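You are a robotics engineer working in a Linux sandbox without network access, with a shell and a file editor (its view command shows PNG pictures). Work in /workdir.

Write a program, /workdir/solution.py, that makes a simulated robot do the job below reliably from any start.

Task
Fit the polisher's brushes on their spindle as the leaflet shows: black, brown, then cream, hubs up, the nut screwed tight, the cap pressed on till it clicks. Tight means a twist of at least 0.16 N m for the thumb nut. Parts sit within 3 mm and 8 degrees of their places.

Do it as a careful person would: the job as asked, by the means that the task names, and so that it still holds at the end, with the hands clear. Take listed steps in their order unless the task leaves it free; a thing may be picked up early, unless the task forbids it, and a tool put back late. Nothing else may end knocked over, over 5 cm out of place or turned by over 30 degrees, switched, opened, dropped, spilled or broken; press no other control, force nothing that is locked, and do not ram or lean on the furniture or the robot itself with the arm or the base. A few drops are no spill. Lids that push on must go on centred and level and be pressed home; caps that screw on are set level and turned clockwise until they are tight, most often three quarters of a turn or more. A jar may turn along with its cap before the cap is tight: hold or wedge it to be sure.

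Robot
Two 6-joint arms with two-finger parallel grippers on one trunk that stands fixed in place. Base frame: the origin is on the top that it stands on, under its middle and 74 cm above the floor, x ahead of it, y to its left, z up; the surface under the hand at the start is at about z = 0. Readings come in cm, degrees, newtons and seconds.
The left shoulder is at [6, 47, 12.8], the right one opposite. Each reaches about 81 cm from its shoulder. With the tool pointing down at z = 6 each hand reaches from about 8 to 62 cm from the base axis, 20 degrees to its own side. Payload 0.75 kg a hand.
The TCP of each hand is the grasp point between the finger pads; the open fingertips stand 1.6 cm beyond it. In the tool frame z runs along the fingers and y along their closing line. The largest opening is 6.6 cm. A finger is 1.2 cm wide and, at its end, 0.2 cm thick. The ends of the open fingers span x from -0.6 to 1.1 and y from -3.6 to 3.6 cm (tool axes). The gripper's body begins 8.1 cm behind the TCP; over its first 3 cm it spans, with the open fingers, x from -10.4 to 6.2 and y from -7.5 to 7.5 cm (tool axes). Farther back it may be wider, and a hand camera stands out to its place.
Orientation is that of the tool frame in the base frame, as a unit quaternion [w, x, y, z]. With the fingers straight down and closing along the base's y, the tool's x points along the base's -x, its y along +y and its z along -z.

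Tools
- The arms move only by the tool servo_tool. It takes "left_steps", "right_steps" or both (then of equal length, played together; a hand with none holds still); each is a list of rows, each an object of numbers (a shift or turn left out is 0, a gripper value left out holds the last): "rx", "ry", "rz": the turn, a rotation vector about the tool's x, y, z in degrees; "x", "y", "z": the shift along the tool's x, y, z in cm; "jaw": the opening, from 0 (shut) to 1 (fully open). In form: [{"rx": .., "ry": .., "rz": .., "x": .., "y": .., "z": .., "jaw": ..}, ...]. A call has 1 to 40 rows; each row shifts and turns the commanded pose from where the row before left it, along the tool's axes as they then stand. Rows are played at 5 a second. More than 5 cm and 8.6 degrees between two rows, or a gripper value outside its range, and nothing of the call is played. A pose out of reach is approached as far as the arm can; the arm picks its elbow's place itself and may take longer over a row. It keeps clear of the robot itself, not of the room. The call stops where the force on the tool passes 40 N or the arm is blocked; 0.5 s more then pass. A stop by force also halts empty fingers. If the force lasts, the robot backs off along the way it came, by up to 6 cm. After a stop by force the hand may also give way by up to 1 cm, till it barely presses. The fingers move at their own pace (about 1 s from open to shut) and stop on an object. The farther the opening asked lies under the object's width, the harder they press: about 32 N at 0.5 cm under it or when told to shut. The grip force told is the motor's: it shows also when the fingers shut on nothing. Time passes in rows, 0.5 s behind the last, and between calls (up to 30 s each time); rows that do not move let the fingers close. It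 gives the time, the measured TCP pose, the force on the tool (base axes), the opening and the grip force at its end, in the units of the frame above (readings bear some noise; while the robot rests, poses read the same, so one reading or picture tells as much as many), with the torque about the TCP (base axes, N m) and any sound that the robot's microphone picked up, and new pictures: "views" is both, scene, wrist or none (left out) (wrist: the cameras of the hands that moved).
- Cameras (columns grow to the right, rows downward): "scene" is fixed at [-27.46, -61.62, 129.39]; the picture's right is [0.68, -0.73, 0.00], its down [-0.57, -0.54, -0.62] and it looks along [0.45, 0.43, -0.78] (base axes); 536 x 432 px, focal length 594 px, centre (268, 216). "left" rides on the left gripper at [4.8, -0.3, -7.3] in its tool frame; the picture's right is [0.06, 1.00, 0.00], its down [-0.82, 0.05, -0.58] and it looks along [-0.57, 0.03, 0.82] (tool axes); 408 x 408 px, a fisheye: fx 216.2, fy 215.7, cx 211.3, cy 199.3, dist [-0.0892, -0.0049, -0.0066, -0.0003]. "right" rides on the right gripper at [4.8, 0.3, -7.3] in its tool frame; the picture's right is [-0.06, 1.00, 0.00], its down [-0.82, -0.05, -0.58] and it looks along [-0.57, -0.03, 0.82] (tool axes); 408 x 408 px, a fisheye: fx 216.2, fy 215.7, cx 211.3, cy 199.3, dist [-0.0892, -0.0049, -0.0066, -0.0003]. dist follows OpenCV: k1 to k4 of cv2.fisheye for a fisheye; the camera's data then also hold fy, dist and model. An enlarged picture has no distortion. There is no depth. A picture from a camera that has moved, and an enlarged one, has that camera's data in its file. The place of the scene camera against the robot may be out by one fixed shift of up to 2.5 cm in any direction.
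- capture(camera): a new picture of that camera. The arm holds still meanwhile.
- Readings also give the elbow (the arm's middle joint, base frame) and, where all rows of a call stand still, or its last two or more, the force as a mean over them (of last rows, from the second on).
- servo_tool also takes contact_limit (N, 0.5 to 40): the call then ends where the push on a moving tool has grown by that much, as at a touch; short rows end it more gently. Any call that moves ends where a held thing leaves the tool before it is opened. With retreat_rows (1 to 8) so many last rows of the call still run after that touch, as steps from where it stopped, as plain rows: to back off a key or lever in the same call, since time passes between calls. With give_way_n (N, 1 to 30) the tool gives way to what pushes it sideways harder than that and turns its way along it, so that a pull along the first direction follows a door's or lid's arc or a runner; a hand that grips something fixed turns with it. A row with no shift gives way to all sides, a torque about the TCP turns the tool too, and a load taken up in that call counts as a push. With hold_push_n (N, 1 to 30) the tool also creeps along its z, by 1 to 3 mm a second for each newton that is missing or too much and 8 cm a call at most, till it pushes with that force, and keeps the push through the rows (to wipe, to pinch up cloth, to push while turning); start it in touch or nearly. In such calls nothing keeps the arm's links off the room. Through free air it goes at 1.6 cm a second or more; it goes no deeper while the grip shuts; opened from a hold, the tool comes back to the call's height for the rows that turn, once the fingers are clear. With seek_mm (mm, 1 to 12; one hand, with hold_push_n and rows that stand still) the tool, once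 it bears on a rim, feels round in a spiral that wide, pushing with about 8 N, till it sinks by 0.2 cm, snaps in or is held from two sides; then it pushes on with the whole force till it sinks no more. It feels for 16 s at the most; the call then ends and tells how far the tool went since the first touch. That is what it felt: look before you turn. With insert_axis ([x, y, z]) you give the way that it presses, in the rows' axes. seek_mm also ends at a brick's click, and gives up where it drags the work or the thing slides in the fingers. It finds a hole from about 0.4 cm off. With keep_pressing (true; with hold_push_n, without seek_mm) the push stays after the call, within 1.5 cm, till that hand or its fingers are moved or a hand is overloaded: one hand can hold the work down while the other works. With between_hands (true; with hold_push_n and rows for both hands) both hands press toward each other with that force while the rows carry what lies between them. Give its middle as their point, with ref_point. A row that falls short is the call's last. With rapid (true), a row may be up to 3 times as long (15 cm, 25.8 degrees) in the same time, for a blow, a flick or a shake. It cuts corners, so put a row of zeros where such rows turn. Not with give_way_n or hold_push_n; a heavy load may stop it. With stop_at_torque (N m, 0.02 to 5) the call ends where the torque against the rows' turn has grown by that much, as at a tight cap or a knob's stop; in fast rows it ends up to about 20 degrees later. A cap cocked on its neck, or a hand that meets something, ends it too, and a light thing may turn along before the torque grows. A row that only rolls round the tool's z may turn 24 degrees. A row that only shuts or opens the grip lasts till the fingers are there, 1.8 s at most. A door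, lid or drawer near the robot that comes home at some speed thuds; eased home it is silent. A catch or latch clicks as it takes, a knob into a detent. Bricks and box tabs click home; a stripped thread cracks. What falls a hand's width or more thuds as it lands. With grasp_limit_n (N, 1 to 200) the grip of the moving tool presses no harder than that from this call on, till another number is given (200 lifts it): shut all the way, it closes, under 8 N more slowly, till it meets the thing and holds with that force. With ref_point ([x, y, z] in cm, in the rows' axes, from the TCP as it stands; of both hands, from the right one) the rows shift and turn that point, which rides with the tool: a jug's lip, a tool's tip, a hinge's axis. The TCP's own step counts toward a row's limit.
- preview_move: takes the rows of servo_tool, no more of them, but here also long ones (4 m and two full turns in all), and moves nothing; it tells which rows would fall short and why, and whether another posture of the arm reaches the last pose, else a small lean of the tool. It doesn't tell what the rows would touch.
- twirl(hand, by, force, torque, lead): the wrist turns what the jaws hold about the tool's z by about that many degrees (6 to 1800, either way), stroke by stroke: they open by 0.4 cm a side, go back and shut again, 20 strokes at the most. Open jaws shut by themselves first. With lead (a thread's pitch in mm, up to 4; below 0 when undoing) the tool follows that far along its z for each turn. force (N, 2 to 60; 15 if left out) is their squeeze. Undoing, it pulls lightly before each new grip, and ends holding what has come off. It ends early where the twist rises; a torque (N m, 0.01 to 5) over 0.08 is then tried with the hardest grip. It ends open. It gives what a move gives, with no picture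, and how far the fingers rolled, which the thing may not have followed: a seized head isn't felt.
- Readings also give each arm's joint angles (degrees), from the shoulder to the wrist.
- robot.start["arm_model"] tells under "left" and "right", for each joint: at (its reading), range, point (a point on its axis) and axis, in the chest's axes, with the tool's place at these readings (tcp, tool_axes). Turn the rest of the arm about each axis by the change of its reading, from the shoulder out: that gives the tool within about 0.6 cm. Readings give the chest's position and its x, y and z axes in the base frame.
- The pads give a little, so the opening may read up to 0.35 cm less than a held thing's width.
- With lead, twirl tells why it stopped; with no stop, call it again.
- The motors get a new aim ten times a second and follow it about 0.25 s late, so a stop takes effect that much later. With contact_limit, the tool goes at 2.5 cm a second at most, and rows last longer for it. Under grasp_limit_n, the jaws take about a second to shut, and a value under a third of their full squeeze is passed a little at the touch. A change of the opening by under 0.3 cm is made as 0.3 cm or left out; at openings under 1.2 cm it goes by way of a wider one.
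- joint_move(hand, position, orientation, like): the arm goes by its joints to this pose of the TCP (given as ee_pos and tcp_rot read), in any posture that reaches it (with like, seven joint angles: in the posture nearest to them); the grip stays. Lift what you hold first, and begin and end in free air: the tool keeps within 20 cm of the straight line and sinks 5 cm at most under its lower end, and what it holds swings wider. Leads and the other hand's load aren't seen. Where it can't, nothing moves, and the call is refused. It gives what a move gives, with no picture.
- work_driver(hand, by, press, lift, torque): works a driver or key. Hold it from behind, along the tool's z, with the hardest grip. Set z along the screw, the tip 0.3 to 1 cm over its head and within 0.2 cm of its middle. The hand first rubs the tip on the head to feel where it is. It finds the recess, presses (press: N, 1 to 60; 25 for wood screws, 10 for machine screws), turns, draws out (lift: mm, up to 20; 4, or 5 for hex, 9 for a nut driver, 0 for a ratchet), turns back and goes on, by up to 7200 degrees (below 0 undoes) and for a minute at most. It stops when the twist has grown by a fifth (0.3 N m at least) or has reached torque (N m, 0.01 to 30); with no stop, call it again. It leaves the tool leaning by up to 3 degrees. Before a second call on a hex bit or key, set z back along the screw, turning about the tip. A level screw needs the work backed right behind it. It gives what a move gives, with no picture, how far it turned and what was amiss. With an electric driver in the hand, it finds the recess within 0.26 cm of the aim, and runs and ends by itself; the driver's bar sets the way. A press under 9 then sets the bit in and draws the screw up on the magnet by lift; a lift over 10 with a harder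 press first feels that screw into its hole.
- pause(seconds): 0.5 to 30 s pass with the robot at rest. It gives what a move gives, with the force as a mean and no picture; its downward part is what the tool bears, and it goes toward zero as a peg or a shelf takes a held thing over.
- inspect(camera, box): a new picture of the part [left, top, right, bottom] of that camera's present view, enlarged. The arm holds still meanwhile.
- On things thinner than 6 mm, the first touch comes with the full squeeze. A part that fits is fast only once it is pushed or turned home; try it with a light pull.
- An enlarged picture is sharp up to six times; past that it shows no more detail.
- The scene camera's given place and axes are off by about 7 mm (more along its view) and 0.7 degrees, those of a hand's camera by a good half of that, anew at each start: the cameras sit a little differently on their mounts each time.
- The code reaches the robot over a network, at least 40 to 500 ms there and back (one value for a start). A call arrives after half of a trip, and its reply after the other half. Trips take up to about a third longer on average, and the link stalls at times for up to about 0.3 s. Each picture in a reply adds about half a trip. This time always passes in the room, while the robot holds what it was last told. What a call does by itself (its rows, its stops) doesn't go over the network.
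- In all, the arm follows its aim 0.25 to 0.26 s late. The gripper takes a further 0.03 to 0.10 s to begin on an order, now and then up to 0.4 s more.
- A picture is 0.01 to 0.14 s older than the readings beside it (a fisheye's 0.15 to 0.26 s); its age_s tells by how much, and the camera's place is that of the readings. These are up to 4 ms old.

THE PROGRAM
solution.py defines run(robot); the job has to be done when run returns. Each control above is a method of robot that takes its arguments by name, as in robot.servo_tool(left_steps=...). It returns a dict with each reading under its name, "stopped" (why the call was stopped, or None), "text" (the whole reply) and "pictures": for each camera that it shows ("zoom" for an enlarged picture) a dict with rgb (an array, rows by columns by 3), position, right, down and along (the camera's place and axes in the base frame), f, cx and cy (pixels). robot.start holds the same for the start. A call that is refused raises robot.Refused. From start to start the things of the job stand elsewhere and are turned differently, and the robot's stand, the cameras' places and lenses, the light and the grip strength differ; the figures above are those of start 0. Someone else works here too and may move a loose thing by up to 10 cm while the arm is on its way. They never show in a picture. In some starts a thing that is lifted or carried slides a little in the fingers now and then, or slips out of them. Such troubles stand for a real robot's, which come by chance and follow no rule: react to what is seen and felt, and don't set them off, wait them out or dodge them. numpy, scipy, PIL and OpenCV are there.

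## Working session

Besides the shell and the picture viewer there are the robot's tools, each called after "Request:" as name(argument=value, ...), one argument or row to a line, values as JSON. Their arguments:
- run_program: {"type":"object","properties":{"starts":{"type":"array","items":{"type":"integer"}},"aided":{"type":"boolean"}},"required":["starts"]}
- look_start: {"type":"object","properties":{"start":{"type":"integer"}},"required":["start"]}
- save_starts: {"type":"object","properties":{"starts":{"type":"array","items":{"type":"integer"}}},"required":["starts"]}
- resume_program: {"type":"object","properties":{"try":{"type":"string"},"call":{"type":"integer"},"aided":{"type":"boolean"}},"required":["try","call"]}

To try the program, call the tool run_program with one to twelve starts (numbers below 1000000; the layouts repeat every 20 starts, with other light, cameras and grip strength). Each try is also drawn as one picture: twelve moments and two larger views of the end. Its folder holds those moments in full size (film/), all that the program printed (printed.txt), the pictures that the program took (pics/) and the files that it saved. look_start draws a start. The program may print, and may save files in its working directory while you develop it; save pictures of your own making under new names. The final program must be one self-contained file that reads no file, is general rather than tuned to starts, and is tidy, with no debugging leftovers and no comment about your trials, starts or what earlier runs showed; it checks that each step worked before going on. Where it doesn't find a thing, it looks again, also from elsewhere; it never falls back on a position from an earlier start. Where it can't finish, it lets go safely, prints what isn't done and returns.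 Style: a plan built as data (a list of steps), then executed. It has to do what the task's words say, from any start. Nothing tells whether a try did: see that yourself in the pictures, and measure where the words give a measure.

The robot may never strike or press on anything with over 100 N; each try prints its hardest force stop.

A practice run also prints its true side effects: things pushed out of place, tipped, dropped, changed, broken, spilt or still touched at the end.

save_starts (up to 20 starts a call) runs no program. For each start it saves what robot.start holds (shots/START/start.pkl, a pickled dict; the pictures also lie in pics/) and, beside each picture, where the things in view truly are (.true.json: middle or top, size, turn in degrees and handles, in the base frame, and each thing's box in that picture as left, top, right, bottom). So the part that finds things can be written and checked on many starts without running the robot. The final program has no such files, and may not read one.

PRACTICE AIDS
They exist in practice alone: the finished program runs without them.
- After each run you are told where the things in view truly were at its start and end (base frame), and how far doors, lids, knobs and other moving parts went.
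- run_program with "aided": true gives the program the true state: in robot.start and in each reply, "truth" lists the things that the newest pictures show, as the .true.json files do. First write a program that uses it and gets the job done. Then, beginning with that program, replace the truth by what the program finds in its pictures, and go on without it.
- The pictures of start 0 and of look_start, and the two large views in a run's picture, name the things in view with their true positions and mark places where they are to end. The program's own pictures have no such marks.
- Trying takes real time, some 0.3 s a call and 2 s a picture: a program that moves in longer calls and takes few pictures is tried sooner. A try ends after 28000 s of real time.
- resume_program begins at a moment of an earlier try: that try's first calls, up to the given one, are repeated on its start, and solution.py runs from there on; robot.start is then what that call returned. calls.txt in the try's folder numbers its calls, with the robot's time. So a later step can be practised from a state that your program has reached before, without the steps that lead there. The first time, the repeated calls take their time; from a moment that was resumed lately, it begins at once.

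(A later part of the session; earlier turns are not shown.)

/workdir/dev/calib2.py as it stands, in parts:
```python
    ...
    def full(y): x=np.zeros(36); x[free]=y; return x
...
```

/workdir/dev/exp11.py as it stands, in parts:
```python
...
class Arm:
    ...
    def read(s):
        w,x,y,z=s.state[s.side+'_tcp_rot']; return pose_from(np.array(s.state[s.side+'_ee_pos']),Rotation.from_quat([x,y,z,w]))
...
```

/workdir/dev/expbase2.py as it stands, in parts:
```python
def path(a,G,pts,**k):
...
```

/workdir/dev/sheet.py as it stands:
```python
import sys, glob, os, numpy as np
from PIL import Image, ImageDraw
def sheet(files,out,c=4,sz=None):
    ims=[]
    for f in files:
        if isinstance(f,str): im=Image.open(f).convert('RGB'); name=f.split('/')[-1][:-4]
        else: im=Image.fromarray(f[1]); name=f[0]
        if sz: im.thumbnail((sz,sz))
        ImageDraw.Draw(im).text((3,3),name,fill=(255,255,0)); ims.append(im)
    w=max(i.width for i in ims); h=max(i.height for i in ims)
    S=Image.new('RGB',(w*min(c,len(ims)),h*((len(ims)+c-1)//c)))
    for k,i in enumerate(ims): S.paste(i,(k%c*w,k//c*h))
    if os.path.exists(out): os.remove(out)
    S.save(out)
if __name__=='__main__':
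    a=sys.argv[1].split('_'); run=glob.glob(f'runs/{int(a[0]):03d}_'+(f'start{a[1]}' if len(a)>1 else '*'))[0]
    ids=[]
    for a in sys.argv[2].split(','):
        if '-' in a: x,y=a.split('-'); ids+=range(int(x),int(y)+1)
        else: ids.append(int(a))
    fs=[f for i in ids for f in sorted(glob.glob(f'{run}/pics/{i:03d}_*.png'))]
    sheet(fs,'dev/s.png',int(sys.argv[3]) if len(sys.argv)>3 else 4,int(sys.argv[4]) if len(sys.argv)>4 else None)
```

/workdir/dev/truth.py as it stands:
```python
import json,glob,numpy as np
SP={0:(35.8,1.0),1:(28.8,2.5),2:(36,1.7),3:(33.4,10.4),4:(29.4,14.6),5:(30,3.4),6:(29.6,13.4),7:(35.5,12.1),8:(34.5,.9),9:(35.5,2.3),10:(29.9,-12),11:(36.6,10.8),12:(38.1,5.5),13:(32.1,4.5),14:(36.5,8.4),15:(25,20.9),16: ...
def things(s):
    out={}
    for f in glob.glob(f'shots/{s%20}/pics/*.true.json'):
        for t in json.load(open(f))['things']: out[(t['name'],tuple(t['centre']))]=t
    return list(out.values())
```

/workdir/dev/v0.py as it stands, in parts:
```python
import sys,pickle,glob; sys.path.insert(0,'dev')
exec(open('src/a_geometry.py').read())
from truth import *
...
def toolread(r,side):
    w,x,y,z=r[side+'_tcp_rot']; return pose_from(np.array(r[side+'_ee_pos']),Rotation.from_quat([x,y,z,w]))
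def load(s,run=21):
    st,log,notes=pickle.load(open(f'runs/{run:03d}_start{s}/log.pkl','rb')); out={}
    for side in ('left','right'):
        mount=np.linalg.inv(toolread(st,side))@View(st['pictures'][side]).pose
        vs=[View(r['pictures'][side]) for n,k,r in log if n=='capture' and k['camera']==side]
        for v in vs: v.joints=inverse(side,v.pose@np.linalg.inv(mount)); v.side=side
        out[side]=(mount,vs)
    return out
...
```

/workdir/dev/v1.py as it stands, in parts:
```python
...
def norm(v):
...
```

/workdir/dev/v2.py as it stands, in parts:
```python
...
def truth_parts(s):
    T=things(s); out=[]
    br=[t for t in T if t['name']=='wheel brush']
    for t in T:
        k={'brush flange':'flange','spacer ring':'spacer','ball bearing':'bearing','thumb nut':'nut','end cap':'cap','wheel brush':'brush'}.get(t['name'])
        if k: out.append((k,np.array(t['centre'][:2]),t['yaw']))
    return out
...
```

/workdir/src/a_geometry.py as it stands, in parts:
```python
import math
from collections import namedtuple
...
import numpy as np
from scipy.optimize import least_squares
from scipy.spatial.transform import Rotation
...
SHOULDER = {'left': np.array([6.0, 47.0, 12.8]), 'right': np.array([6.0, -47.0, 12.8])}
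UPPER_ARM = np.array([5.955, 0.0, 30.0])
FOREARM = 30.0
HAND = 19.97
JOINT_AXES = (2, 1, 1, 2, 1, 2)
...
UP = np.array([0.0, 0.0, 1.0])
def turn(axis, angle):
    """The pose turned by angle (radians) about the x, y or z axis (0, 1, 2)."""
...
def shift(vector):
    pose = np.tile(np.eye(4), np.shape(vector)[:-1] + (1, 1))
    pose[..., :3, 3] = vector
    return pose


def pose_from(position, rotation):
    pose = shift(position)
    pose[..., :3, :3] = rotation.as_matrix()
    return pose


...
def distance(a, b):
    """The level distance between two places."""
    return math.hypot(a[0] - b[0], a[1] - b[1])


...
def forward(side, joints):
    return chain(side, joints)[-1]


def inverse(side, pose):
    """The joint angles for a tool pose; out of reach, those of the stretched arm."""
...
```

View /workdir/dev/s.png

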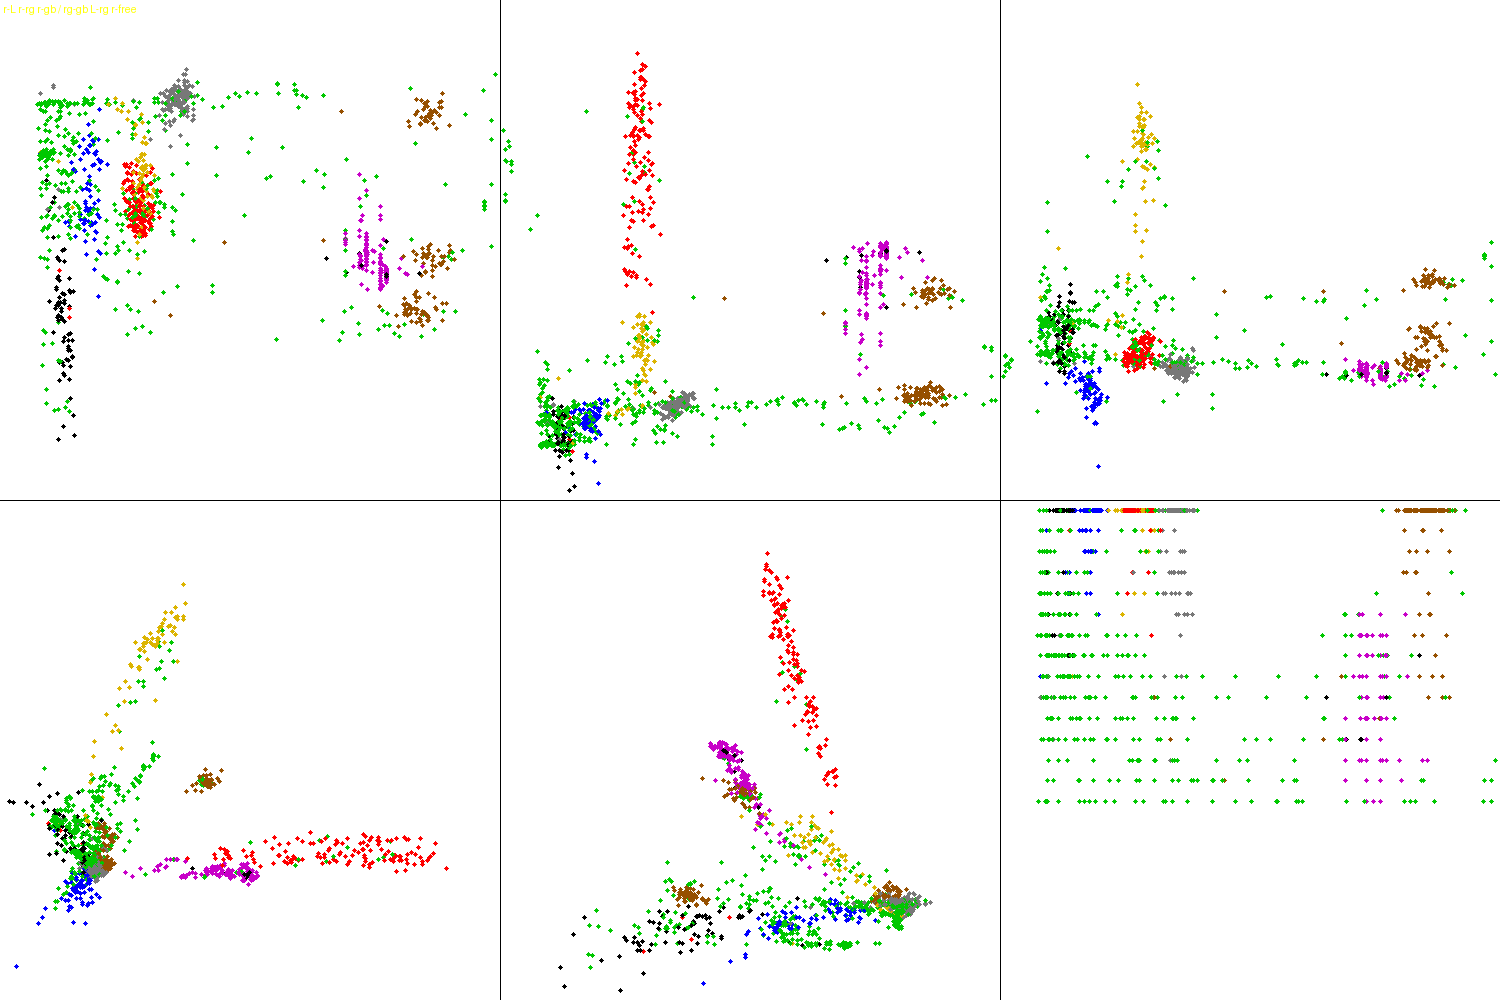

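```bash
cd /workdir && for r in 003 005 009 011; do echo $r; ls runs/${r}_start0/pics | grep zoom.png | tr '\n' ' '; echo; done; python3 -c "
import sys,glob; sys.path.insert(0,'dev')
from sheet import sheet
fs=sorted(glob.glob('runs/003_start0/pics/*zoom.png'))+sorted(glob.glob('runs/005_start0/pics/*zoom.png'))
print(len(fs)); sheet(fs[:30],'dev/s.png',6,300)
"
```

```text
003
013_zoom.png 014_zoom.png 040_zoom.png 047_zoom.png 054_zoom.png 061_zoom.png 068_zoom.png 
005
003_zoom.png 004_zoom.png 005_zoom.png 009_zoom.png 010_zoom.png 016_zoom.png 017_zoom.png 
009
020_zoom.png 025_zoom.png 038_zoom.png 039_zoom.png 063_zoom.png 065_zoom.png 078_zoom.png 083_zoom.png 098_zoom.png 099_zoom.png 110_zoom.png 112_zoom.png 140_zoom.png 145_zoom.png 161_zoom.png 162_zoom.png 173_zoom.png 175_zoom.png 197_zoom.png 202_zoom.png 217_zoom.png 218_zoom.png 228_zoom.png 230_zoom.png 244_zoom.png 249_zoom.png 264_zoom.png 265_zoom.png 277_zoom.png 
011
022_zoom.png 097_zoom.png 
14
```

View /workdir/dev/s.png

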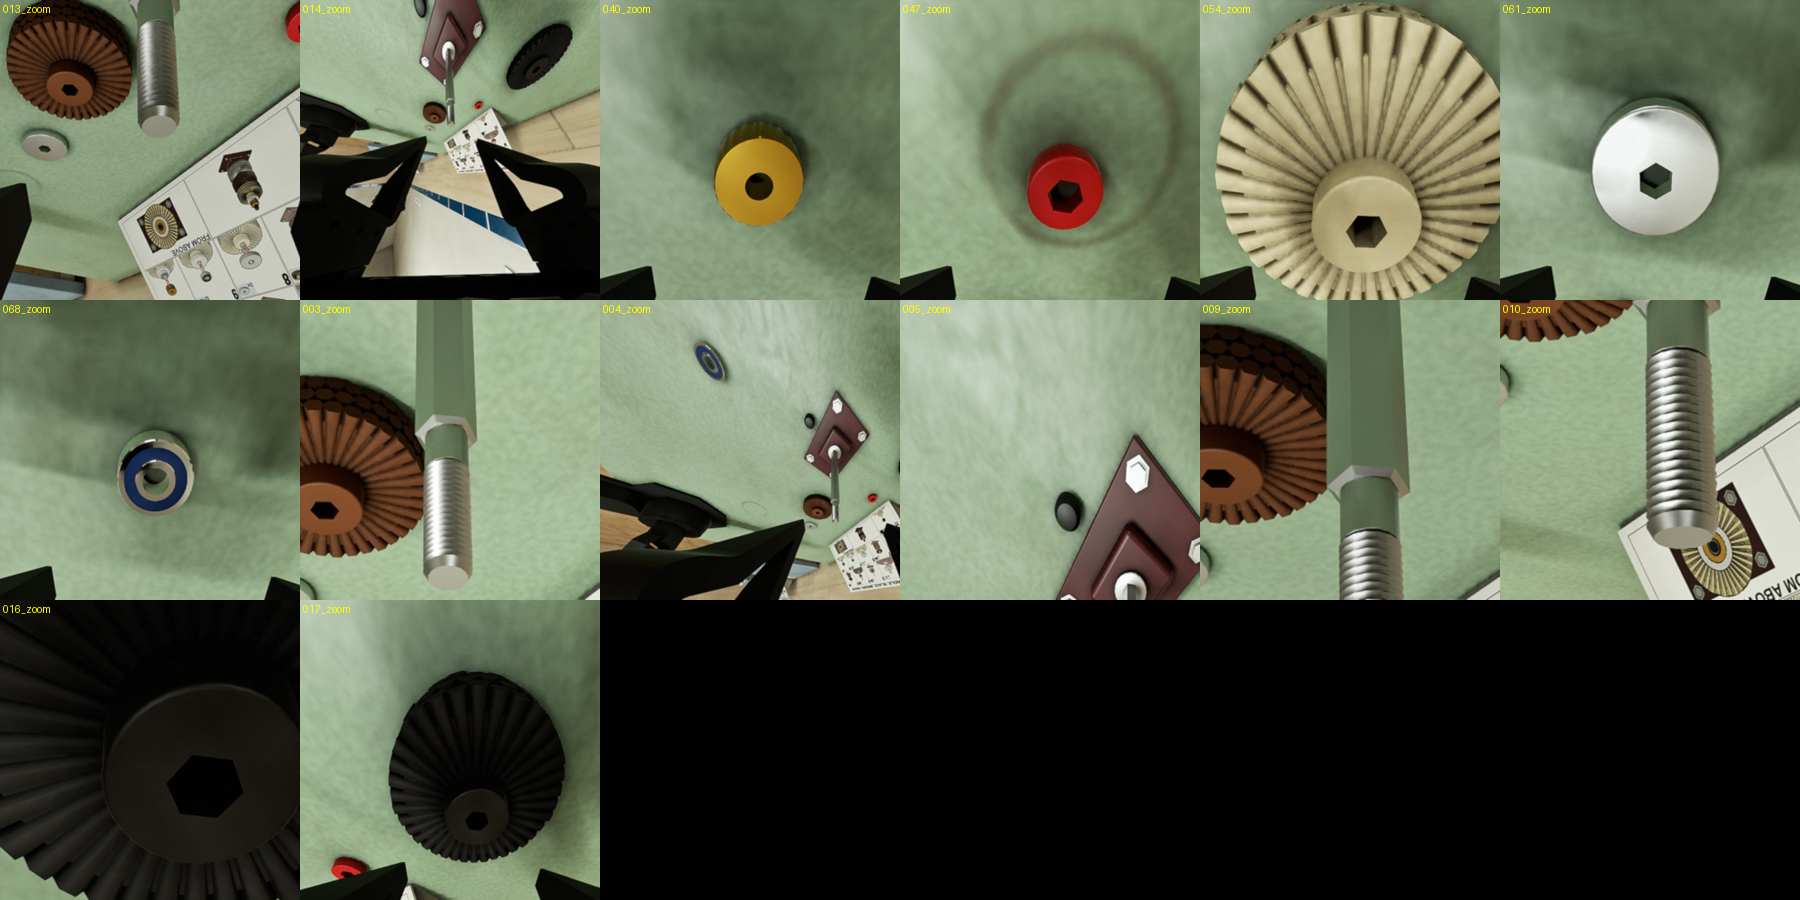

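```bash
cd /workdir && cat > src/b_vision.py <<'EOF'
# ---------------------------------------------------------------- the parts
# radius, height: of the whole part. grip: the diameter that the fingers take; level: how high they take it.
# size, light, red, yellow: the range of its blob's radius and of its colour against the table's (log ratios).

Kind = namedtuple('Kind', 'name radius height grip level hexagon size light red yellow')
FLANGE = Kind('flange', 2.5, 0.9, 5.0, 0.95, True, (1.8, 2.8), (-0.35, 0.7), (0.03, 0.25), (-0.3, 0.02))
BLACK = Kind('black brush', 5.2, 3.6, 3.8, 3.4, True, (4.5, 5.9), (-3.0, -1.0), (0.0, 0.33), (-0.25, 0.15))
BROWN = Kind('brown brush', 5.2, 3.6, 3.8, 3.4, True, (4.5, 5.9), (-1.6, -0.4), (0.35, 0.95), (0.1, 0.6))
CREAM = Kind('cream brush', 5.2, 3.6, 3.8, 3.4, True, (4.5, 5.9), (-0.4, 0.5), (0.08, 0.38), (-0.1, 0.3))
SPACER = Kind('spacer', 1.5, 1.2, 3.0, 1.1, True, (1.3, 2.1), (-1.2, 0.1), (0.45, 2.0), (-0.25, 0.2))
BEARING = Kind('bearing', 1.5, 0.9, 3.0, 0.95, False, (0.85, 1.6), (-1.5, 0.1), (-0.3, 0.2), (-0.9, -0.1))
NUT = Kind('thumb nut', 1.7, 1.4, 3.4, 1.15, False, (1.3, 2.1), (-1.2, 0.4), (0.06, 0.6), (0.15, 1.6))
CAP = Kind('cap', 0.95, 1.6, 1.9, 1.3, False, (0.6, 1.3), (-3.0, -0.95), (-0.4, 0.25), (-0.3, 0.4))
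PLATE = Kind('spindle', 7.9, 3.0, 0.0, 0.0, False, (3.9, 5.1), (-1.5, -0.3), (0.22, 1.0), (-0.3, 0.02))
STACK = (FLANGE, BLACK, SPACER, BROWN, SPACER, CREAM, FLANGE, BEARING, NUT, CAP)
KINDS = (FLANGE, BLACK, BROWN, CREAM, SPACER, BEARING, NUT, CAP, PLATE)
BRUSHES = (BLACK, BROWN, CREAM)

# ---------------------------------------------------------------- pictures

CELL = 0.25
GRID = np.stack(np.broadcast_arrays(np.arange(-12, 84, CELL)[:, None], np.arange(-80, 80, CELL), 0.0), -1)
Blob = namedtuple('Blob', 'kind place')


def circle(radius, height=0.0, count=36):
    angles = np.arange(count) * 2 * np.pi / count
    return np.stack([radius * np.cos(angles), radius * np.sin(angles), np.full(count, height)], 1)


def at_cells(field, points):
    """The values of a field over GRID under these points."""
    cells = np.rint((np.asarray(points)[..., :2] - GRID[0, 0, :2]) / CELL).astype(int)
    cells = np.clip(cells, 0, np.array(GRID.shape[:2]) - 1)
    return field[cells[..., 0], cells[..., 1]]


class View:
    """A picture with its lens and its camera's pose."""

    def __init__(self, picture):
        self.image = np.log(picture['rgb'] + 8.0).astype(np.float32)
        axes = np.array([picture['right'], picture['down'], picture['along']]).T
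        self.pose = pose_from(picture['position'], Rotation.from_matrix(axes))
        self.focal = np.array([picture['f'], picture.get('fy', picture['f'])])
        self.middle = np.array([picture['cx'], picture['cy']])
        self.lens = [*picture['dist'][::-1], 1.0] if picture.get('model') == 'fisheye' else None

    def project(self, points):
        local = (np.asarray(points) - self.pose[:3, 3]) @ self.pose[:3, :3]
        if self.lens is None:
            return local[..., :2] / np.maximum(local[..., 2:], 1e-3) * self.focal + self.middle
        off = np.linalg.norm(local[..., :2], axis=-1, keepdims=True) + 1e-9
        angle = np.minimum(np.arctan2(off, local[..., 2:]), 1.35)
        return local[..., :2] / off * angle * np.polyval(self.lens, angle ** 2) * self.focal + self.middle

    def sample(self, points, image=None):
        """The picture's colours (or another image's values) at a table of points."""
        pixels = self.project(points).astype(np.float32)
        return cv2.remap(self.image if image is None else image, pixels, None, cv2.INTER_LINEAR)

    def ray(self, point):
        """The direction to a point, in the camera's axes."""
        local = (point - self.pose[:3, 3]) @ self.pose[:3, :3]
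        return local / np.linalg.norm(local)


def smooth(field, width):
    small = cv2.resize(field.astype(np.float32), None, fx=0.25, fy=0.25, interpolation=cv2.INTER_AREA)
    return cv2.resize(cv2.GaussianBlur(small, (0, 0), width / CELL / 4), field.shape[1::-1])


def from_above(view, clear):
    """Over GRID: the colour against the table's, which cells the view shows, and which are bare table."""
    points = GRID + UP
    red, green, blue = np.moveaxis(view.sample(points), -1, 0)
    colour = np.stack([(red + green + blue) / 3, red - green, green - blue], -1)
    way = view.pose[:3, 3] - points
    shown = (view.sample(points, clear) > 0.99) & (np.hypot(way[..., 0], way[..., 1]) < 1.5 * way[..., 2])
    likely = shown & (colour[..., 1] < -0.02) & (colour[..., 2] > 0) & (colour[..., 0] > 4)
    if likely.sum() < 400:
        return colour, shown & False, likely & False
    colour -= np.median(colour[likely], 0)
    table = shown & (abs(colour) < (0.6, 0.09, 0.15)).all(-1)
    for _ in range(2):
        local = colour - smooth(colour * table[..., None], 4) / (smooth(table, 4)[..., None] + 0.02)
        table = shown & (abs(local + (0.225, 0, 0)) < (0.375, 0.05, 0.12)).all(-1)
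    return local, shown, table


def find_blobs(colour, shown, table):
    """The round patches on the table that have the size and colour of a part."""
    labels, _ = ndimage.label(table | ~shown)
    solid = (labels == 0) | (np.bincount(labels.ravel()) < 3 / CELL ** 2)[labels]
    depth = cv2.GaussianBlur(cv2.distanceTransform(solid.astype(np.uint8), cv2.DIST_L2, cv2.DIST_MASK_PRECISE), (0, 0), 1)
    blobs = []
    for cell in np.argwhere((depth > 2) & (depth == ndimage.maximum_filter(depth, 7))):
        place, size = GRID[tuple(cell)], depth[tuple(cell)] * CELL
        if not at_cells(shown, place + circle(size + 0.7)).all():
            continue
        around = at_cells(table, place + circle(1.25 * size + 0.9)).mean()
        shade = np.median([at_cells(colour, place + circle(share * size)) for share in (0.5, 0.65, 0.8)], (0, 1))
        for kind in KINDS:
            low, high = np.transpose([kind.size, kind.light, kind.red, kind.yellow])
            if (np.all((low < [size, *shade]) & ([size, *shade] < high)) and around > (0.2 if kind is PLATE else 0.55)
                    and all(blob.kind is not kind or distance(blob.place, place) > size for blob in blobs)):
                blobs.append(Blob(kind, place))
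                break
    return blobs


def rim(radius, height, facing=None):
    """Points of a circular edge and their normals; with facing, only of its half toward that side."""
    points, normals = circle(radius, height), circle(1.0)
    keep = normals @ facing > 0 if facing is not None else slice(None)
    return points[keep], normals[keep]


def polygon(spans, height):
    """Points and normals of a polygon's edge. spans: the distances of its sides from the middle."""
    normals = circle(1.0, count=len(spans))
    along = np.cross(UP, normals) * (np.roll(spans, 1) * math.tan(math.pi / len(spans)))[:, None]
    shares = np.linspace(-0.8, 0.8, 6)[:, None, None]
    points = normals * np.array(spans)[:, None] + shares * along + height * UP
    return points.reshape(-1, 3), np.tile(normals, (len(shares), 1))


def outline(kind, facing):
    """The edges of a part that show from the side facing, with its foot at the origin."""
    if kind is PLATE:
        return [polygon((4.5, 6.5) * 2, 0.35), rim(1.25, 3.0)]
    if kind in BRUSHES:
        return [rim(5.1, 2.2, -facing), rim(5.1, 0.2, facing), rim(1.9, 3.6), rim(0.65, 3.6)]
    if kind is CAP:
        return [rim(0.95, 1.3, -facing), rim(0.95, 0.0, facing)]
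    edges = [rim(kind.radius, kind.height), rim(0.65 if kind.hexagon else 0.53, kind.height)]
    if kind is BEARING:
        return edges + [rim(1.25, kind.height), rim(0.8, kind.height)]
    return edges if kind is FLANGE else edges + [rim(kind.radius, 0.0, facing)]


def fit(view, edges, pose, moves, blur):
    """Moves the pose till the edges lie on contrasts in the picture. Gives that pose and the contrast.

    moves: the steps to try first, each a shift and a turn (degrees) in the pose's axes. blur: their size in cm.
    """
    points, normals = (np.concatenate(part) for part in zip(*edges))
    pixel = np.linalg.norm(pose[:3, 3] - view.pose[:3, 3]) / view.focal[0]
    reach = (-2, -1, 0, 1, 2) if len(moves) < 4 else (-1, 0, 1)
    steps = np.array(list(itertools.product(reach, repeat=len(moves)))) @ np.array(moves, float)
    while True:
        poses = pose @ pose_from(steps[:, :3], Rotation.from_rotvec(steps[:, 3:], degrees=True))
        outer, inner = (view.sample((points + side * max(blur, pixel) * normals) @ poses[:, :3, :3].transpose(0, 2, 1)
                                    + poses[:, None, :3, 3]) for side in (1, -1))
        scores = np.sqrt(np.linalg.norm(outer - inner, axis=-1)).mean(1)
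        pose = poses[np.argmax(scores)]
        if blur < 0.1 * pixel:
            return pose, scores.max()
        steps, blur = 0.7 * steps, 0.7 * blur


def fit_standing(view, kind, place):
    """The pose of a part that stands on the table near place."""
    eye = view.pose[:3, 3]
    place = (eye + (place + UP - eye) * (eye[2] - min(kind.height, 2.4) / 2) / (eye[2] - 1)) * (1, 1, 0)
    blur = 0.15 + 0.06 * kind.radius
    moves = blur * np.eye(6)[:2]
    if kind is PLATE:
        starts = shift(place) @ turn(2, np.radians(np.arange(0, 180, 30)))
        moves = np.vstack([moves, 5 * np.eye(6)[5]])
        return max((fit(view, outline(kind, None), start, moves, blur) for start in starts), key=lambda f: f[1])[0]
    return fit(view, outline(kind, eye - place), shift(place), moves, blur)[0]
EOF
sed -i 's/^import math$/import itertools\nimport math/; s/^from scipy.optimize/from scipy import ndimage\nfrom scipy.optimize/' src/a_geometry.py
cat > dev/v3.py <<'EOF'
import sys,pickle,glob,time; sys.path.insert(0,'dev')
exec(open('src/a_geometry.py').read()); exec(open('src/b_vision.py').read())
from truth import *
from sheet import sheet
np.set_printoptions(precision=2,suppress=True,linewidth=200)
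def toolread(r,side):
    w,x,y,z=r[side+'_tcp_rot']; return pose_from(np.array(r[side+'_ee_pos']),Rotation.from_quat([x,y,z,w]))
def load(s,run=21):
    st,log,notes=pickle.load(open(f'runs/{run:03d}_start{s}/log.pkl','rb')); out={}
    for side in ('left','right'):
        mount=np.linalg.inv(toolread(st,side))@View(st['pictures'][side]).pose
        vs=[View(r['pictures'][side]) for n,k,r in log if n=='capture' and k['camera']==side]
        light=np.exp(np.sort([v.image.mean(-1) for v in vs],0)[-2])
        lab,n=ndimage.label(light>.6*np.median(light[50:130,130:290])); c=cv2.erode((lab==lab[100,204]).astype(np.float32),np.ones((5,5)),borderValue=0)
        for v in vs: v.joints=inverse(side,v.pose@np.linalg.inv(mount)); v.side=side; v.clear=c; v.light=light
        out[side]=(mount,vs)
    return out
def camera(side,joints,mount,x):
    return forward(side,joints+np.radians(x[:6]))@pose_from(x[6:9],Rotation.from_rotvec(x[9:12],degrees=True)*Rotation.identity()).dot(shift(-0*mount[:3,3]))@mount if 0 else forward(side,joints+np.radians(x[:6]))@shift(x[6:9]+mount[:3,3])@pose_from(np.zeros(3),Rotation.from_rotvec(x[9:12],degrees=True))@shift(-mount[:3,3])@mount
SIG=np.r_[[2.5]*6,[.35]*3,[.6]*3]
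def truth_parts(s):
    out=[]
    for t in things(s):
        k={'brush flange':'flange','spacer ring':'spacer','ball bearing':'bearing','thumb nut':'thumb nut','end cap':'cap','wheel brush':'brush'}.get(t['name'])
        if k: out.append((k,np.array(t['centre'][:2]),t['yaw']))
    return out
def tmatch(s,kind,p):
    T=[t for t in truth_parts(s) if t[0] in kind.name]
    if not T: return np.array(SP[s])
    return min(T,key=lambda t:distance(t[1],p))[1]
def sight(L):
    obs=[]
    for side,(m,vs) in L.items():
        for v in vs:
            for b in find_blobs(*from_above(v,v.clear)):
                P=fit_standing(v,b.kind,b.place); obs.append((v,b.kind,v.ray(P[:3,3]+b.kind.height*UP*(b.kind is not PLATE))))
    return obs
def hit(v,k,ray):
    d=v.pose[:3,:3]@ray; o=v.pose[:3,3]; return o+d*(k.height*(k is not PLATE)-o[2])/d[2]
def adjust(L,obs,X,tol):
    P=np.array([hit(*o) for o in obs]); marks=[]; idx=np.full(len(obs),-1)
    for k in KINDS:
        m=np.array([o[1] is k for o in obs])
        if tol>5 and STACK.count(k)>1: continue
        for n in range(max(1,STACK.count(k))):
            c=np.flatnonzero(m&(idx<0))
            if len(c)<2: break
            near=np.linalg.norm(P[c,None]-P[c],axis=-1)<tol; g=c[near[near.sum(1).argmax()]]
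            if len(g)<2: break
            idx[g]=len(marks); marks.append((k,np.median(P[g],0)))
    use=np.flatnonzero(idx>=0); V=[v for s in L for v in L[s][1]]; vi=np.array([V.index(obs[i][0]) for i in use]); rays=np.array([obs[i][2] for i in use]); Z=np.array([m[1][2] for m in marks])
    def cams(x): return np.concatenate([camera(s,np.array([v.joints for v in L[s][1]]),L[s][0],x[12*i:12*i+12]) for i,s in enumerate(L)])
    def res(x):
        C=cams(x)[vi]; M=np.c_[x[24:].reshape(-1,2),Z][idx[use]]; d=np.einsum('nij,ni->nj',C[:,:3,:3],M-C[:,:3,3]); d/=np.linalg.norm(d,axis=1,keepdims=True)
        e=(d-rays)*216/.4; n=np.linalg.norm(e,axis=1,keepdims=True)
        return np.r_[(e*(1+n**2/4)**-.35).ravel(),x[:24]/np.tile(SIG,2)]
    r=least_squares(res,np.r_[X,np.array([m[1][:2] for m in marks]).ravel()])
    for v,c in zip(V,cams(r.x)): v.pose=c
    e=np.linalg.norm(r.fun[:-24].reshape(-1,3),axis=1)*.4
    cov=np.linalg.inv(r.jac.T@r.jac)
    return r.x[:24],[(m[0],p) for m,p in zip(marks,r.x[24:].reshape(-1,2))],e,[obs[i] for i in use],np.sqrt(np.diag(cov))[:24]
if __name__=='__main__':
    out={}; E={}
    for s in range(12):
        L=load(s); t=time.time(); obs=sight(L); X=np.zeros(24)
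        X,marks,e,u,sd=adjust(L,obs,X,9); obs=sight(L)
        for tol in (3,1.5): X,marks,e,u,sd=adjust(L,obs,X,tol)
        print(s,'n',len(obs),len(u),sum(o[0].side=='left' for o in u),'res',np.median(e).round(2),np.percentile(e,90).round(2),'marks',len(marks),'err',np.array([distance(p,tmatch(s,k,p)) for k,p in marks]),round(time.time()-t,1))
        print('   ',X[:12],X[12:])
        for o,ee in zip(u,e): E.setdefault(o[1].name,[]).append(ee)
        out[s]=X
    print(sd); print({k:(len(v),np.median(v).round(2)) for k,v in E.items()}); pickle.dump(out,open('dev/X.pkl','wb'))
EOF
time python3 dev/v3.py
```

```text
0 n 65 64 38 res 0.26 0.48 marks 11 err [0.62 0.89 0.92 0.86 0.65 0.78 1.1  0.61 0.59 0.69 0.73] 4.3
    [-0.82  0.09  0.06  4.19 -0.9  -2.21 -0.15 -0.26  0.57 -0.49 -0.24 -0.06] [ 0.61  0.12 -0.38 -1.4  -1.42  0.93 -0.44 -0.2   0.49  0.06 -0.53  0.09]
1 n 60 57 28 res 0.21 0.46 marks 11 err [0.65 0.52 0.3  0.44 0.41 0.23 0.62 0.65 0.56 0.57 2.11] 4.3
    [ 0.12  0.04  0.    1.72  1.65 -2.53 -0.27  0.18  0.64  0.12  0.15 -0.19] [ 1.12  0.36 -0.36 -1.07 -1.41  1.95 -0.15  0.17 -0.17  0.31 -0.18  0.07]
2 n 65 58 33 res 0.18 0.33 marks 11 err [0.43 0.52 0.54 0.24 0.35 0.21 0.53 0.25 0.31 0.5  0.93] 3.9
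    [-0.39  0.08 -0.29 -0.24 -1.35 -2.31  0.23  0.35 -0.46 -0.06 -0.25 -0.22] [-1.22 -0.04 -0.07  1.38  1.22 -0.21 -0.13 -0.29 -0.03  0.32 -0.06  0.06]
3 n 64 60 36 res 0.22 0.57 marks 11 err [0.32 0.69 0.81 0.51 0.43 0.3  0.7  0.38 0.19 0.27 2.1 ] 4.3
    [-0.24 -0.04  0.37  2.55  1.9  -0.56 -0.11 -0.07 -0.31  0.14 -0.23 -0.01] [ 1.84  0.6  -0.69 -3.49 -0.27 -3.36 -0.   -0.25 -0.06  0.13 -0.92 -0.13]
4 n 68 67 41 res 0.19 0.36 marks 11 err [0.74 0.88 0.47 0.72 0.4  0.74 0.49 0.66 0.64 0.57 2.36] 3.8
    [ 2.33 -0.09  0.16 -5.49 -1.17  4.84  0.42  0.09 -0.25  0.44 -0.11  0.25] [-0.98 -0.24  0.12  4.14 -2.45 -0.64  0.59  0.08  0.15 -0.27 -0.11 -0.05]
5 n 66 66 31 res 0.24 0.52 marks 11 err [0.48 0.46 0.47 0.61 0.16 0.56 0.25 0.39 0.38 0.47 3.06] 4.0
    [ 0.58 -0.15  0.16 -0.89 -0.7  -1.9   0.12 -0.08 -0.1   0.   -0.1  -0.09] [ 0.53  0.03  0.13 -1.09 -2.16  1.75  0.05 -0.05  0.41 -0.12 -0.33  0.11]
6 n 72 65 39 res 0.19 0.42 marks 11 err [0.26 0.29 0.38 0.39 0.43 0.32 0.21 0.32 0.24 0.25 2.89] 4.2
    [-0.52  0.27 -0.31  0.08 -0.64 -3.16  0.32  0.19 -1.11  0.16  0.1  -0.23] [-0.3  -0.27  0.47 -0.2  -0.02  2.25  0.38  0.04  0.12  0.27  0.25  0.12]
7 n 60 58 35 res 0.17 0.34 marks 11 err [0.49 0.46 0.38 0.63 0.42 0.53 0.46 0.48 0.49 0.48 1.35] 4.2
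    [-0.01  0.13 -0.28 -0.28  1.22  1.76  0.29  0.07 -0.98 -0.38  0.34  0.08] [-0.25 -0.06  0.11  0.5   1.24 -0.71  0.52  0.22 -0.62 -0.18 -0.14 -0.09]
8 n 63 62 33 res 0.19 0.47 marks 11 err [0.68 0.76 0.87 0.61 0.77 0.65 0.6  0.62 0.66 0.6  4.48] 4.7
    [ 0.27  0.03  0.16  0.05  1.8   0.39 -0.34  0.16  0.18  0.26 -0.09 -0.01] [-0.67 -0.13  0.    2.81  1.02  0.24  0.01 -0.1  -0.3   0.24 -0.09  0.04]
9 n 62 60 32 res 0.19 0.46 marks 11 err [0.23 0.33 0.24 0.3  0.22 0.25 0.24 0.22 0.28 0.29 1.51] 4.3
    [-0.05 -0.09 -0.03  0.18 -0.24  4.86  0.14 -0.26 -0.2   0.3  -0.28  0.34] [ 0.53  0.58 -0.77 -1.36 -0.03  1.13  0.24  0.52  0.33 -0.04  0.09 -0.06]
10 n 67 54 22 res 0.18 0.35 marks 11 err [0.32 0.24 0.25 0.28 0.31 0.33 0.15 0.17 0.33 0.14 3.21] 3.9
    [-0.69  0.09 -0.06  2.28 -0.54  3.76  0.15 -0.17 -0.37 -0.06 -0.06  0.26] [ 0.34  0.34 -0.59 -0.91  0.08 -1.97 -0.02 -0.1  -0.45 -0.07 -0.65 -0.09]
11 n 65 62 36 res 0.2 0.38 marks 11 err [0.2  0.19 0.2  0.2  0.22 0.15 0.11 0.06 0.15 0.16 1.07] 4.3
    [ 0.37  0.1  -0.05 -0.73  0.23 -2.04  0.14 -0.25 -1.14  0.02 -0.09 -0.06] [-0.72 -0.35  0.25  2.67 -0.53 -3.66  0.19  0.32 -0.14 -0.09 -0.51 -0.29]
[0.1  0.24 0.31 0.08 0.21 0.58 0.1  0.09 0.08 0.1  0.15 0.58 0.1  0.26 0.35 0.1  0.25 0.58 0.11 0.1  0.1  0.12 0.15 0.58]
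{'cream brush': (40, np.float64(0.13)), 'flange': (151, np.float64(0.18)), 'thumb nut': (75, np.float64(0.17)), 'cap': (75, np.float64(0.23)), 'spindle': (74, np.float64(0.44)), 'spacer': (149, np.float64(0.19)), 'bearing': (74, np.float64(0.21)), 'black brush': (49, np.float64(0.19)), 'brown brush': (46, np.float64(0.16))}
real	0m51.799s
user	0m54.890s
sys	0m2.570s
```

```bash
cd /workdir && cat > dev/v4.py <<'EOF'
exec(open('dev/v3.py').read().split("if __name__=='__main__':\n    out")[0])
XX=pickle.load(open('dev/X.pkl','rb')); data={}
for s in range(12):
    L=load(s); X=XX[s]
    for i,side in enumerate(L):
        for v in L[side][1]: v.pose=camera(side,v.joints,L[side][0],X[12*i:12*i+12])
    obs=sight(L); X,marks,e,u,sd=adjust(L,obs,X,1.5)
    d=np.array([p-tmatch(s,k,p) for k,p in marks if k is not PLATE]); P=np.array([p for k,p in marks if k is not PLATE])
    A=np.linalg.lstsq(np.c_[np.ones(10),P-[30,0]],d,rcond=None)[0]
    print(s,'shift',A[0],'lin%',(100*A[1:]).ravel(),'rest',(d-np.c_[np.ones(10),P-[30,0]]@A).std(0),'plate',marks[-1][1],SP[s])
    for side in L:
        o=[(v.joints,np.r_[tmatch(s,k,hit(v,k,r)),k.height],r,k.name) for v,k,r in u if v.side==side and k is not PLATE]
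        data[s,side]=(L[side][0],*map(np.array,zip(*o)))
pickle.dump(data,open('dev/obs.pkl','wb'))
EOF
time python3 dev/v4.py; cat shots/8/pics/000_scene.true.json | head -c 1500
```

```text
0 shift [0.63 0.32] lin% [ 0.55  0.9  -0.71  0.51] rest [0.07 0.03] plate [36.33  1.49] (35.8, 1.0)
1 shift [0.01 0.42] lin% [-0.12  1.25 -1.25  0.36] rest [0.04 0.02] plate [30.65  1.5 ] (28.8, 2.5)
2 shift [ 0.1  -0.22] lin% [ 0.18 -1.07  1.12  0.  ] rest [0.05 0.03] plate [35.73  0.84] (36, 1.7)
3 shift [-0.18  0.18] lin% [ 0.32  1.47 -1.46  0.41] rest [0.04 0.04] plate [35.29 11.32] (33.4, 10.4)
4 shift [0.73 0.04] lin% [-0.38  0.86 -0.64 -0.45] rest [0.03 0.06] plate [31.32 15.98] (29.4, 14.6)
5 shift [0.38 0.23] lin% [ 0.25  0.71 -0.55  0.03] rest [0.03 0.03] plate [31.03  6.3 ] (30, 3.4)
6 shift [ 0.03 -0.29] lin% [-0.17 -0.57  0.59  0.12] rest [0.04 0.02] plate [30.8  10.75] (29.6, 13.4)
7 shift [-0.46 -0.18] lin% [ 0.02 -0.16  0.18  0.  ] rest [0.05 0.04] plate [35.17 10.8 ] (35.5, 12.1)
8 shift [-0.65  0.26] lin% [-0.12  0.38 -0.45 -0.19] rest [0.04 0.03] plate [30.04  1.28] (34.5, 0.9)
9 shift [ 0.2  -0.16] lin% [ 0.12 -0.03 -0.03  0.16] rest [0.02 0.03] plate [35.92  0.88] (35.5, 2.3)
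10 shift [0.2  0.19] lin% [ 0.27 -0.01  0.04  0.33] rest [0.02 0.04] plate [30.92 -8.94] (29.9, -12)
11 shift [-0.1   0.03] lin% [-0.26  0.28 -0.2  -0.11] rest [0.03 0.03] plate [35.57 11.01] (36.6, 10.8)
{"time_s": 0.0, "things": [{"name": "brush flange", "centre": [48.2, 5.4, 0.5], "size": [5.0, 5.0, 0.9], "yaw": 94.0, "tilt": 0, "foot_top_z": [0.0, 0.9], "box": [140, 267, 166, 287]}, {"name": "wheel brush", "centre": [52.9, 23.6, 1.8], "size": [10.4, 10.1, 3.6], "yaw": -14.0, "tilt": 0, "foot_top_z": [0.0, 3.6], "box": [45, 319, 107, 365]}, {"name": "spacer ring", "centre": [23.5, 9.5, 0.6], "size": [3.0, 3.0, 1.2], "yaw": 70.0, "tilt": 0, "foot_top_z": [0.0, 1.2], "box": [253, 323, 270, 340]}, {"name": "wheel brush", "centre": [26.1, -28.0, 1.8], "size": [10.4, 10.1, 3.6], "yaw": -33.0, "tilt": 0, "foot_top_z": [0.0, 3.6], "box": [292, 185, 339, 222]}, {"name": "spacer ring", "centre": [45.0, -1.5, 0.6], "size": [3.0, 3.0, 1.2], "yaw": 171.0, "tilt": 0, "foot_top_z": [0.0, 1.2], "box": [177, 251, 192, 266]}, {"name": "wheel brush", "centre": [32.8, 20.1, 1.8], "size": [10.4, 10.1, 3.6], "yaw": 111.0, "tilt": 0, "foot_top_z": [0.0, 3.6], "box": [156, 360, 200, 388]}, {"name": "brush flange", "centre": [22.9, 2.8, 0.5], "size": [5.0, 5.0, 0.9], "yaw": 173.0, "tilt": 0, "foot_top_z": [0.0, 0.9], "box": [265, 295, 292, 318]}, {"name": "ball bearing", "centre": [34.0, -8.9, 0.5], "size": [3.0, 3.0, 0.9], "yaw": 15.0, "tilt": 0, "foot_top_z": [0.0, 0.9], "box": [246, 244, 256, 257]}, {"name": "thumb nut", "centre": [20.7, -6.6, 0.7], "size": [3.4, 3.4, 1.4], "yaw": -101.0, "tilt": 0, "foot_top_z": [0.0, 1.4], "box": [298, 267, 315, 284]}, {"name": "end cap", "centre": [28.1, -10
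real	0m27.513s
user	0m28.567s
sys	0m2.234s
```

```bash
cd /workdir && cat > dev/v5.py <<'EOF'
exec(open('dev/v3.py').read().split("if __name__=='__main__':\n    out")[0])
data=pickle.load(open('dev/obs.pkl','rb'))
def chain2(side,q,x):
    links=(SHOULDER[side]+x[12:15],0*UP,UPPER_ARM+[0,0,x[17]],(FOREARM+x[18])*UP,0*UP,0*UP); T=np.eye(4)
    for k,(l,a) in enumerate(zip(links,JOINT_AXES)):
        T=T@shift(l)
        if k==0: T=T@turn(0,np.radians(x[15]))@turn(1,np.radians(x[16]))
        T=T@turn(a,q[:,k]+np.radians(x[k])+x[19+k]/100*(q[:,k]-q[:,k].mean()))
    return T@shift(HAND*UP)
S=np.r_[SIG,[1]*3,[1]*2,[.5]*2,[2]*6,1]
for name,free in [('base',range(12)),('+xy',range(14)),('+xyz',range(15)),('+tilt',range(17)),('+xyz+links',[*range(15),17,18]),('+xyz+gain',[*range(15),*range(19,25)]),('+xyz+f',[*range(15),25])]:
    free=list(free); R=[];XS=[]
    for (s,side),(m,Q,P,rays,kn) in data.items():
        def res(y):
            x=np.zeros(26); x[free]=y
            C=chain2(side,Q,x)@shift(x[6:9]+m[:3,3])@pose_from(np.zeros(3),Rotation.from_rotvec(x[9:12],degrees=True))@shift(-m[:3,3])@m
            d=np.einsum('nij,ni->nj',C[:,:3,:3],P-C[:,:3,3]); d/=np.linalg.norm(d,axis=1,keepdims=True)
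            if x[25]: a=np.arccos(d[:,2:])*(1+x[25]/100); d=np.c_[d[:,:2]/np.linalg.norm(d[:,:2],axis=1,keepdims=True)*np.sin(a),np.cos(a)]
            e=(d-rays)*216/.25; n=np.linalg.norm(e,axis=1,keepdims=True)
            return np.r_[(e*(1+n**2/4)**-.35).ravel(),y/S[free]]
        r=least_squares(res,np.zeros(len(free))); R.append(r.cost); XS.append(r.x)
    XS=np.array(XS); print(name,'cost',np.mean(R).round(1),'\n mean',XS.mean(0),'\n std ',XS.std(0))
    if name=='+xyz': print(XS[:8])
print(np.mean([len(d[1]) for d in data.values()]))
EOF
time python3 dev/v5.py
```

```text
base cost 46.2 
 mean [-0.01  0.07 -0.05  0.32 -0.09  0.02  0.08  0.07 -0.18  0.16 -0.2  -0.02] 
 std  [0.75 0.73 0.85 2.17 1.19 2.44 0.31 0.27 0.5  0.39 0.43 0.15]
+xy cost 18.0 
 mean [-0.1   0.14 -0.14  0.23 -0.11 -0.05  0.1   0.02 -0.16  0.06 -0.19 -0.01 -0.07 -0.  ] 
 std  [0.72 0.29 0.31 2.22 1.17 2.44 0.26 0.23 0.49 0.23 0.33 0.16 0.52 0.19]
+xyz cost 17.1 
 mean [-0.1   0.08 -0.18  0.23 -0.04 -0.06  0.08  0.02 -0.18  0.06 -0.18 -0.01 -0.05 -0.   -0.09] 
 std  [0.72 0.34 0.3  2.22 1.14 2.45 0.26 0.23 0.49 0.23 0.32 0.16 0.52 0.19 0.22]
[[-1.38  0.16 -0.21  4.19 -0.5  -2.23 -0.1  -0.26  0.56 -0.51 -0.4  -0.06 -0.14 -0.3  -0.28]
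 [ 0.33  0.14 -0.73 -1.38 -0.96  0.95 -0.43 -0.28  0.42 -0.03 -0.58  0.11 -0.77 -0.02 -0.39]
 [-0.46  0.09  0.27  1.71  1.42 -2.51 -0.29  0.12  0.71  0.03  0.14 -0.17  0.53 -0.23  0.19]
 [ 0.32  0.52 -0.14 -1.18 -1.61  1.94 -0.14  0.15 -0.1   0.27 -0.19  0.07 -0.71  0.02  0.24]
 [ 0.13  0.05 -0.56 -0.26 -1.06 -2.36  0.23  0.37 -0.5  -0.02 -0.31 -0.23 -0.52 -0.02 -0.25]
 [-0.55  0.04  0.08  1.36  1.03 -0.24 -0.17 -0.34 -0.1   0.24 -0.02  0.07  0.42 -0.1   0.1 ]
 [-1.05  0.22  0.33  2.58  1.93 -0.56 -0.12 -0.01 -0.34  0.21 -0.25 -0.03  0.87  0.02  0.03]
 [ 0.95  1.07 -0.71 -3.49 -0.28 -3.34  0.17 -0.22  0.02  0.25 -1.2  -0.14 -0.49  0.38  0.27]]
+tilt cost 15.1 
 mean [-0.09 -0.1  -0.15  0.23 -0.03 -0.05  0.1   0.04 -0.17  0.08 -0.19 -0.01 -0.05 -0.01 -0.06  0.06  0.04] 
 std  [0.71 0.41 0.26 2.22 1.15 2.44 0.25 0.22 0.5  0.24 0.31 0.16 0.5  0.21 0.18 0.29 0.28]
+xyz+links cost 16.2 
 mean [-0.11  0.21 -0.3   0.23 -0.06 -0.06  0.07  0.02 -0.19  0.05 -0.18 -0.01 -0.05 -0.   -0.08  0.03 -0.1 ] 
 std  [0.71 0.45 0.35 2.22 1.12 2.45 0.25 0.22 0.49 0.23 0.32 0.15 0.52 0.2  0.29 0.12 0.15]
+xyz+gain cost 14.4 
 mean [-0.14  0.02 -0.08  0.25 -0.11 -0.09  0.05  0.03 -0.11  0.06 -0.14 -0.01 -0.07  0.02 -0.01 -0.04  0.22  0.04 -0.17 -0.1  -0.04] 
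 std  [0.71 0.38 0.37 2.21 1.14 2.47 0.24 0.21 0.3  0.23 0.29 0.15 0.5  0.18 0.32 0.19 0.58 0.49 0.53 0.53 0.13]
+xyz+f cost 16.7 
 mean [-0.1   0.07 -0.17  0.23 -0.05 -0.06  0.09  0.02 -0.18  0.05 -0.18 -0.01 -0.06 -0.   -0.08  0.02] 
 std  [0.72 0.33 0.32 2.23 1.13 2.45 0.24 0.23 0.42 0.23 0.32 0.16 0.51 0.19 0.23 0.26]
27.416666666666668
real	0m9.973s
user	0m10.127s
sys	0m0.044s
```

```bash
cd /workdir && cat > dev/v6.py <<'EOF'
exec(open('dev/v3.py').read().split("if __name__=='__main__':\n    out")[0])
data=pickle.load(open('dev/obs.pkl','rb'))
S=np.r_[.8,.4,.4,2.5,1.5,2.5,.3,.3,.5,.4,.4,.4,.5,.3,.2]
out=[];ims=[]
for (s,side),(m,Q,P,rays,kn) in data.items():
    def mnt(x): return shift(x[6:9]+m[:3,3])@pose_from(np.zeros(3),Rotation.from_rotvec(x[9:12],degrees=True))@shift(-m[:3,3])@m
    def res(x):
        C=shift(x[12:15])@forward(side,Q+np.radians(x[:6]))@mnt(x)
        d=np.einsum('nij,ni->nj',C[:,:3,:3],P-C[:,:3,3]); d/=np.linalg.norm(d,axis=1,keepdims=True)
        e=(d-rays)*216/.25; n=np.linalg.norm(e,axis=1,keepdims=True)
        return np.r_[(e*(1+n**2/4)**-.35).ravel(),x/S]
    x=least_squares(res,np.zeros(15)).x
    v=load(s)[side][1][0]; v.pose=mnt(x)
    G=np.stack(np.broadcast_arrays(np.arange(2,-2,-.02)[:,None],np.arange(-5,5,.02),1.6),-1)
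    im=v.sample(G,v.light.astype(np.float32)); dark=im<.55*np.median(im); r=[]
    for sg in (-1,1):
        pts=G[dark&(sg*G[...,1]>2)]; a=pts[np.argmax(pts@[1,-sg*.3,0])]; b=np.abs(pts[abs(pts[:,0]-a[0]+.6)<.2][:,1]).min(); r+=[a[0],sg*b]
    out.append([(r[0]+r[2])/2,(r[1]+r[3])/2,(r[3]-r[1])/2,r[0]-r[2]]); print(s,side,np.array(out[-1]),x[6:9])
print(np.mean(out,0),np.std(out,0))
EOF
time python3 dev/v6.py
```

```text
0 left [ 0.83  0.12  3.36 -0.06] [-0.11 -0.26  0.58]
0 right [0.78 0.16 3.38 0.  ] [-0.43 -0.28  0.45]
1 left [0.76 0.04 3.3  0.  ] [-0.28  0.12  0.71]
1 right [ 0.65  0.09  3.33 -0.02] [-0.19  0.15 -0.12]
2 left [0.86 0.03 3.35 0.  ] [ 0.22  0.37 -0.51]
2 right [ 0.95  0.06  3.32 -0.06] [-0.18 -0.34 -0.12]
3 left [ 0.69 -0.03  3.35  0.02] [-0.14 -0.02 -0.35]
3 right [ 0.81  0.03  3.31 -0.02] [-0.1  -0.25 -0.  ]
4 left [0.75 0.01 3.33 0.02] [ 0.36  0.06 -0.23]
4 right [ 0.65 -0.02  3.34 -0.02] [0.56 0.16 0.15]
5 left [0.77 0.14 3.36 0.02] [ 0.05 -0.06 -0.14]
5 right [ 0.88  0.17  3.41 -0.04] [ 0.06 -0.05  0.36]
6 left [ 0.66 -0.04  3.34  0.  ] [ 0.24  0.24 -1.15]
6 right [ 0.74 -0.07  3.33 -0.04] [0.48 0.05 0.14]
7 left [0.77 0.02 3.38 0.02] [ 0.29  0.08 -1.06]
7 right [ 0.74 -0.02  3.34 -0.04] [ 0.42  0.27 -0.66]
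8 left [0.86 0.13 3.37 0.  ] [-0.38  0.19  0.12]
8 right [0.95 0.07 3.35 0.02] [ 0.04 -0.07 -0.34]
9 left [ 0.69 -0.05  3.35  0.02] [ 0.12 -0.27 -0.21]
9 right [ 0.83 -0.11  3.35 -0.02] [0.24 0.5  0.35]
10 left [0.66 0.18 3.34 0.04] [ 0.09 -0.12 -0.43]
10 right [0.78 0.26 3.32 0.04] [-0.05 -0.09 -0.48]
11 left [0.79 0.03 3.35 0.06] [ 0.08 -0.25 -1.19]
11 right [ 0.94 -0.    3.28 -0.04] [ 0.14  0.35 -0.2 ]
[ 0.78  0.05  3.34 -0.  ] [0.09 0.09 0.03 0.03]
real	0m3.083s
user	0m3.084s
sys	0m0.192s
```

```bash
cd /workdir && grep -n "seek_mm\|hold_push\|contact_limit\|give_way" dev/exp*.py dev/lib0.py | cut -c1-220; echo; cat dev/exp9.py | head -120
```

```text
KJ=np.array([43,265,227,10,37,10.4])
def run(robot):
    b=B(robot); a=A(b,'left'); b.cmd['left']=(CP,CR)
    try:
      G=np.array([0.1,0,1.0]); q0=ik('left',CP,CR)
      a.jaw(0,grasp_limit_n=200)
      p,R,O,Ax=fk('left',qfine('left',b.last),True); J=np.array([np.cross(x,p+R@G-o) for o,x in zip(O,Ax)]).T/100
      for F in range(0,40,3):
        pc,Rc=fk('left',q0+J.T@[0,0,-F]/KJ)
        rows=b.rows('left',pc,Rc,n=2); b.cmd['left']=(pc,Rc); r=b.call('servo_tool',left_steps=rows+[{'x':0}]*2)
        pt,Rt=a.true(); print(F,pt+Rt@G,np.degrees(np.arccos(-Rt[2,2])).round(1),r['left_mean force'],r['left_gripper_width'],r['stopped'],r.get('heard'),seen(b,'cap'))
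        if r['stopped']: break
    finally: b.save()
```

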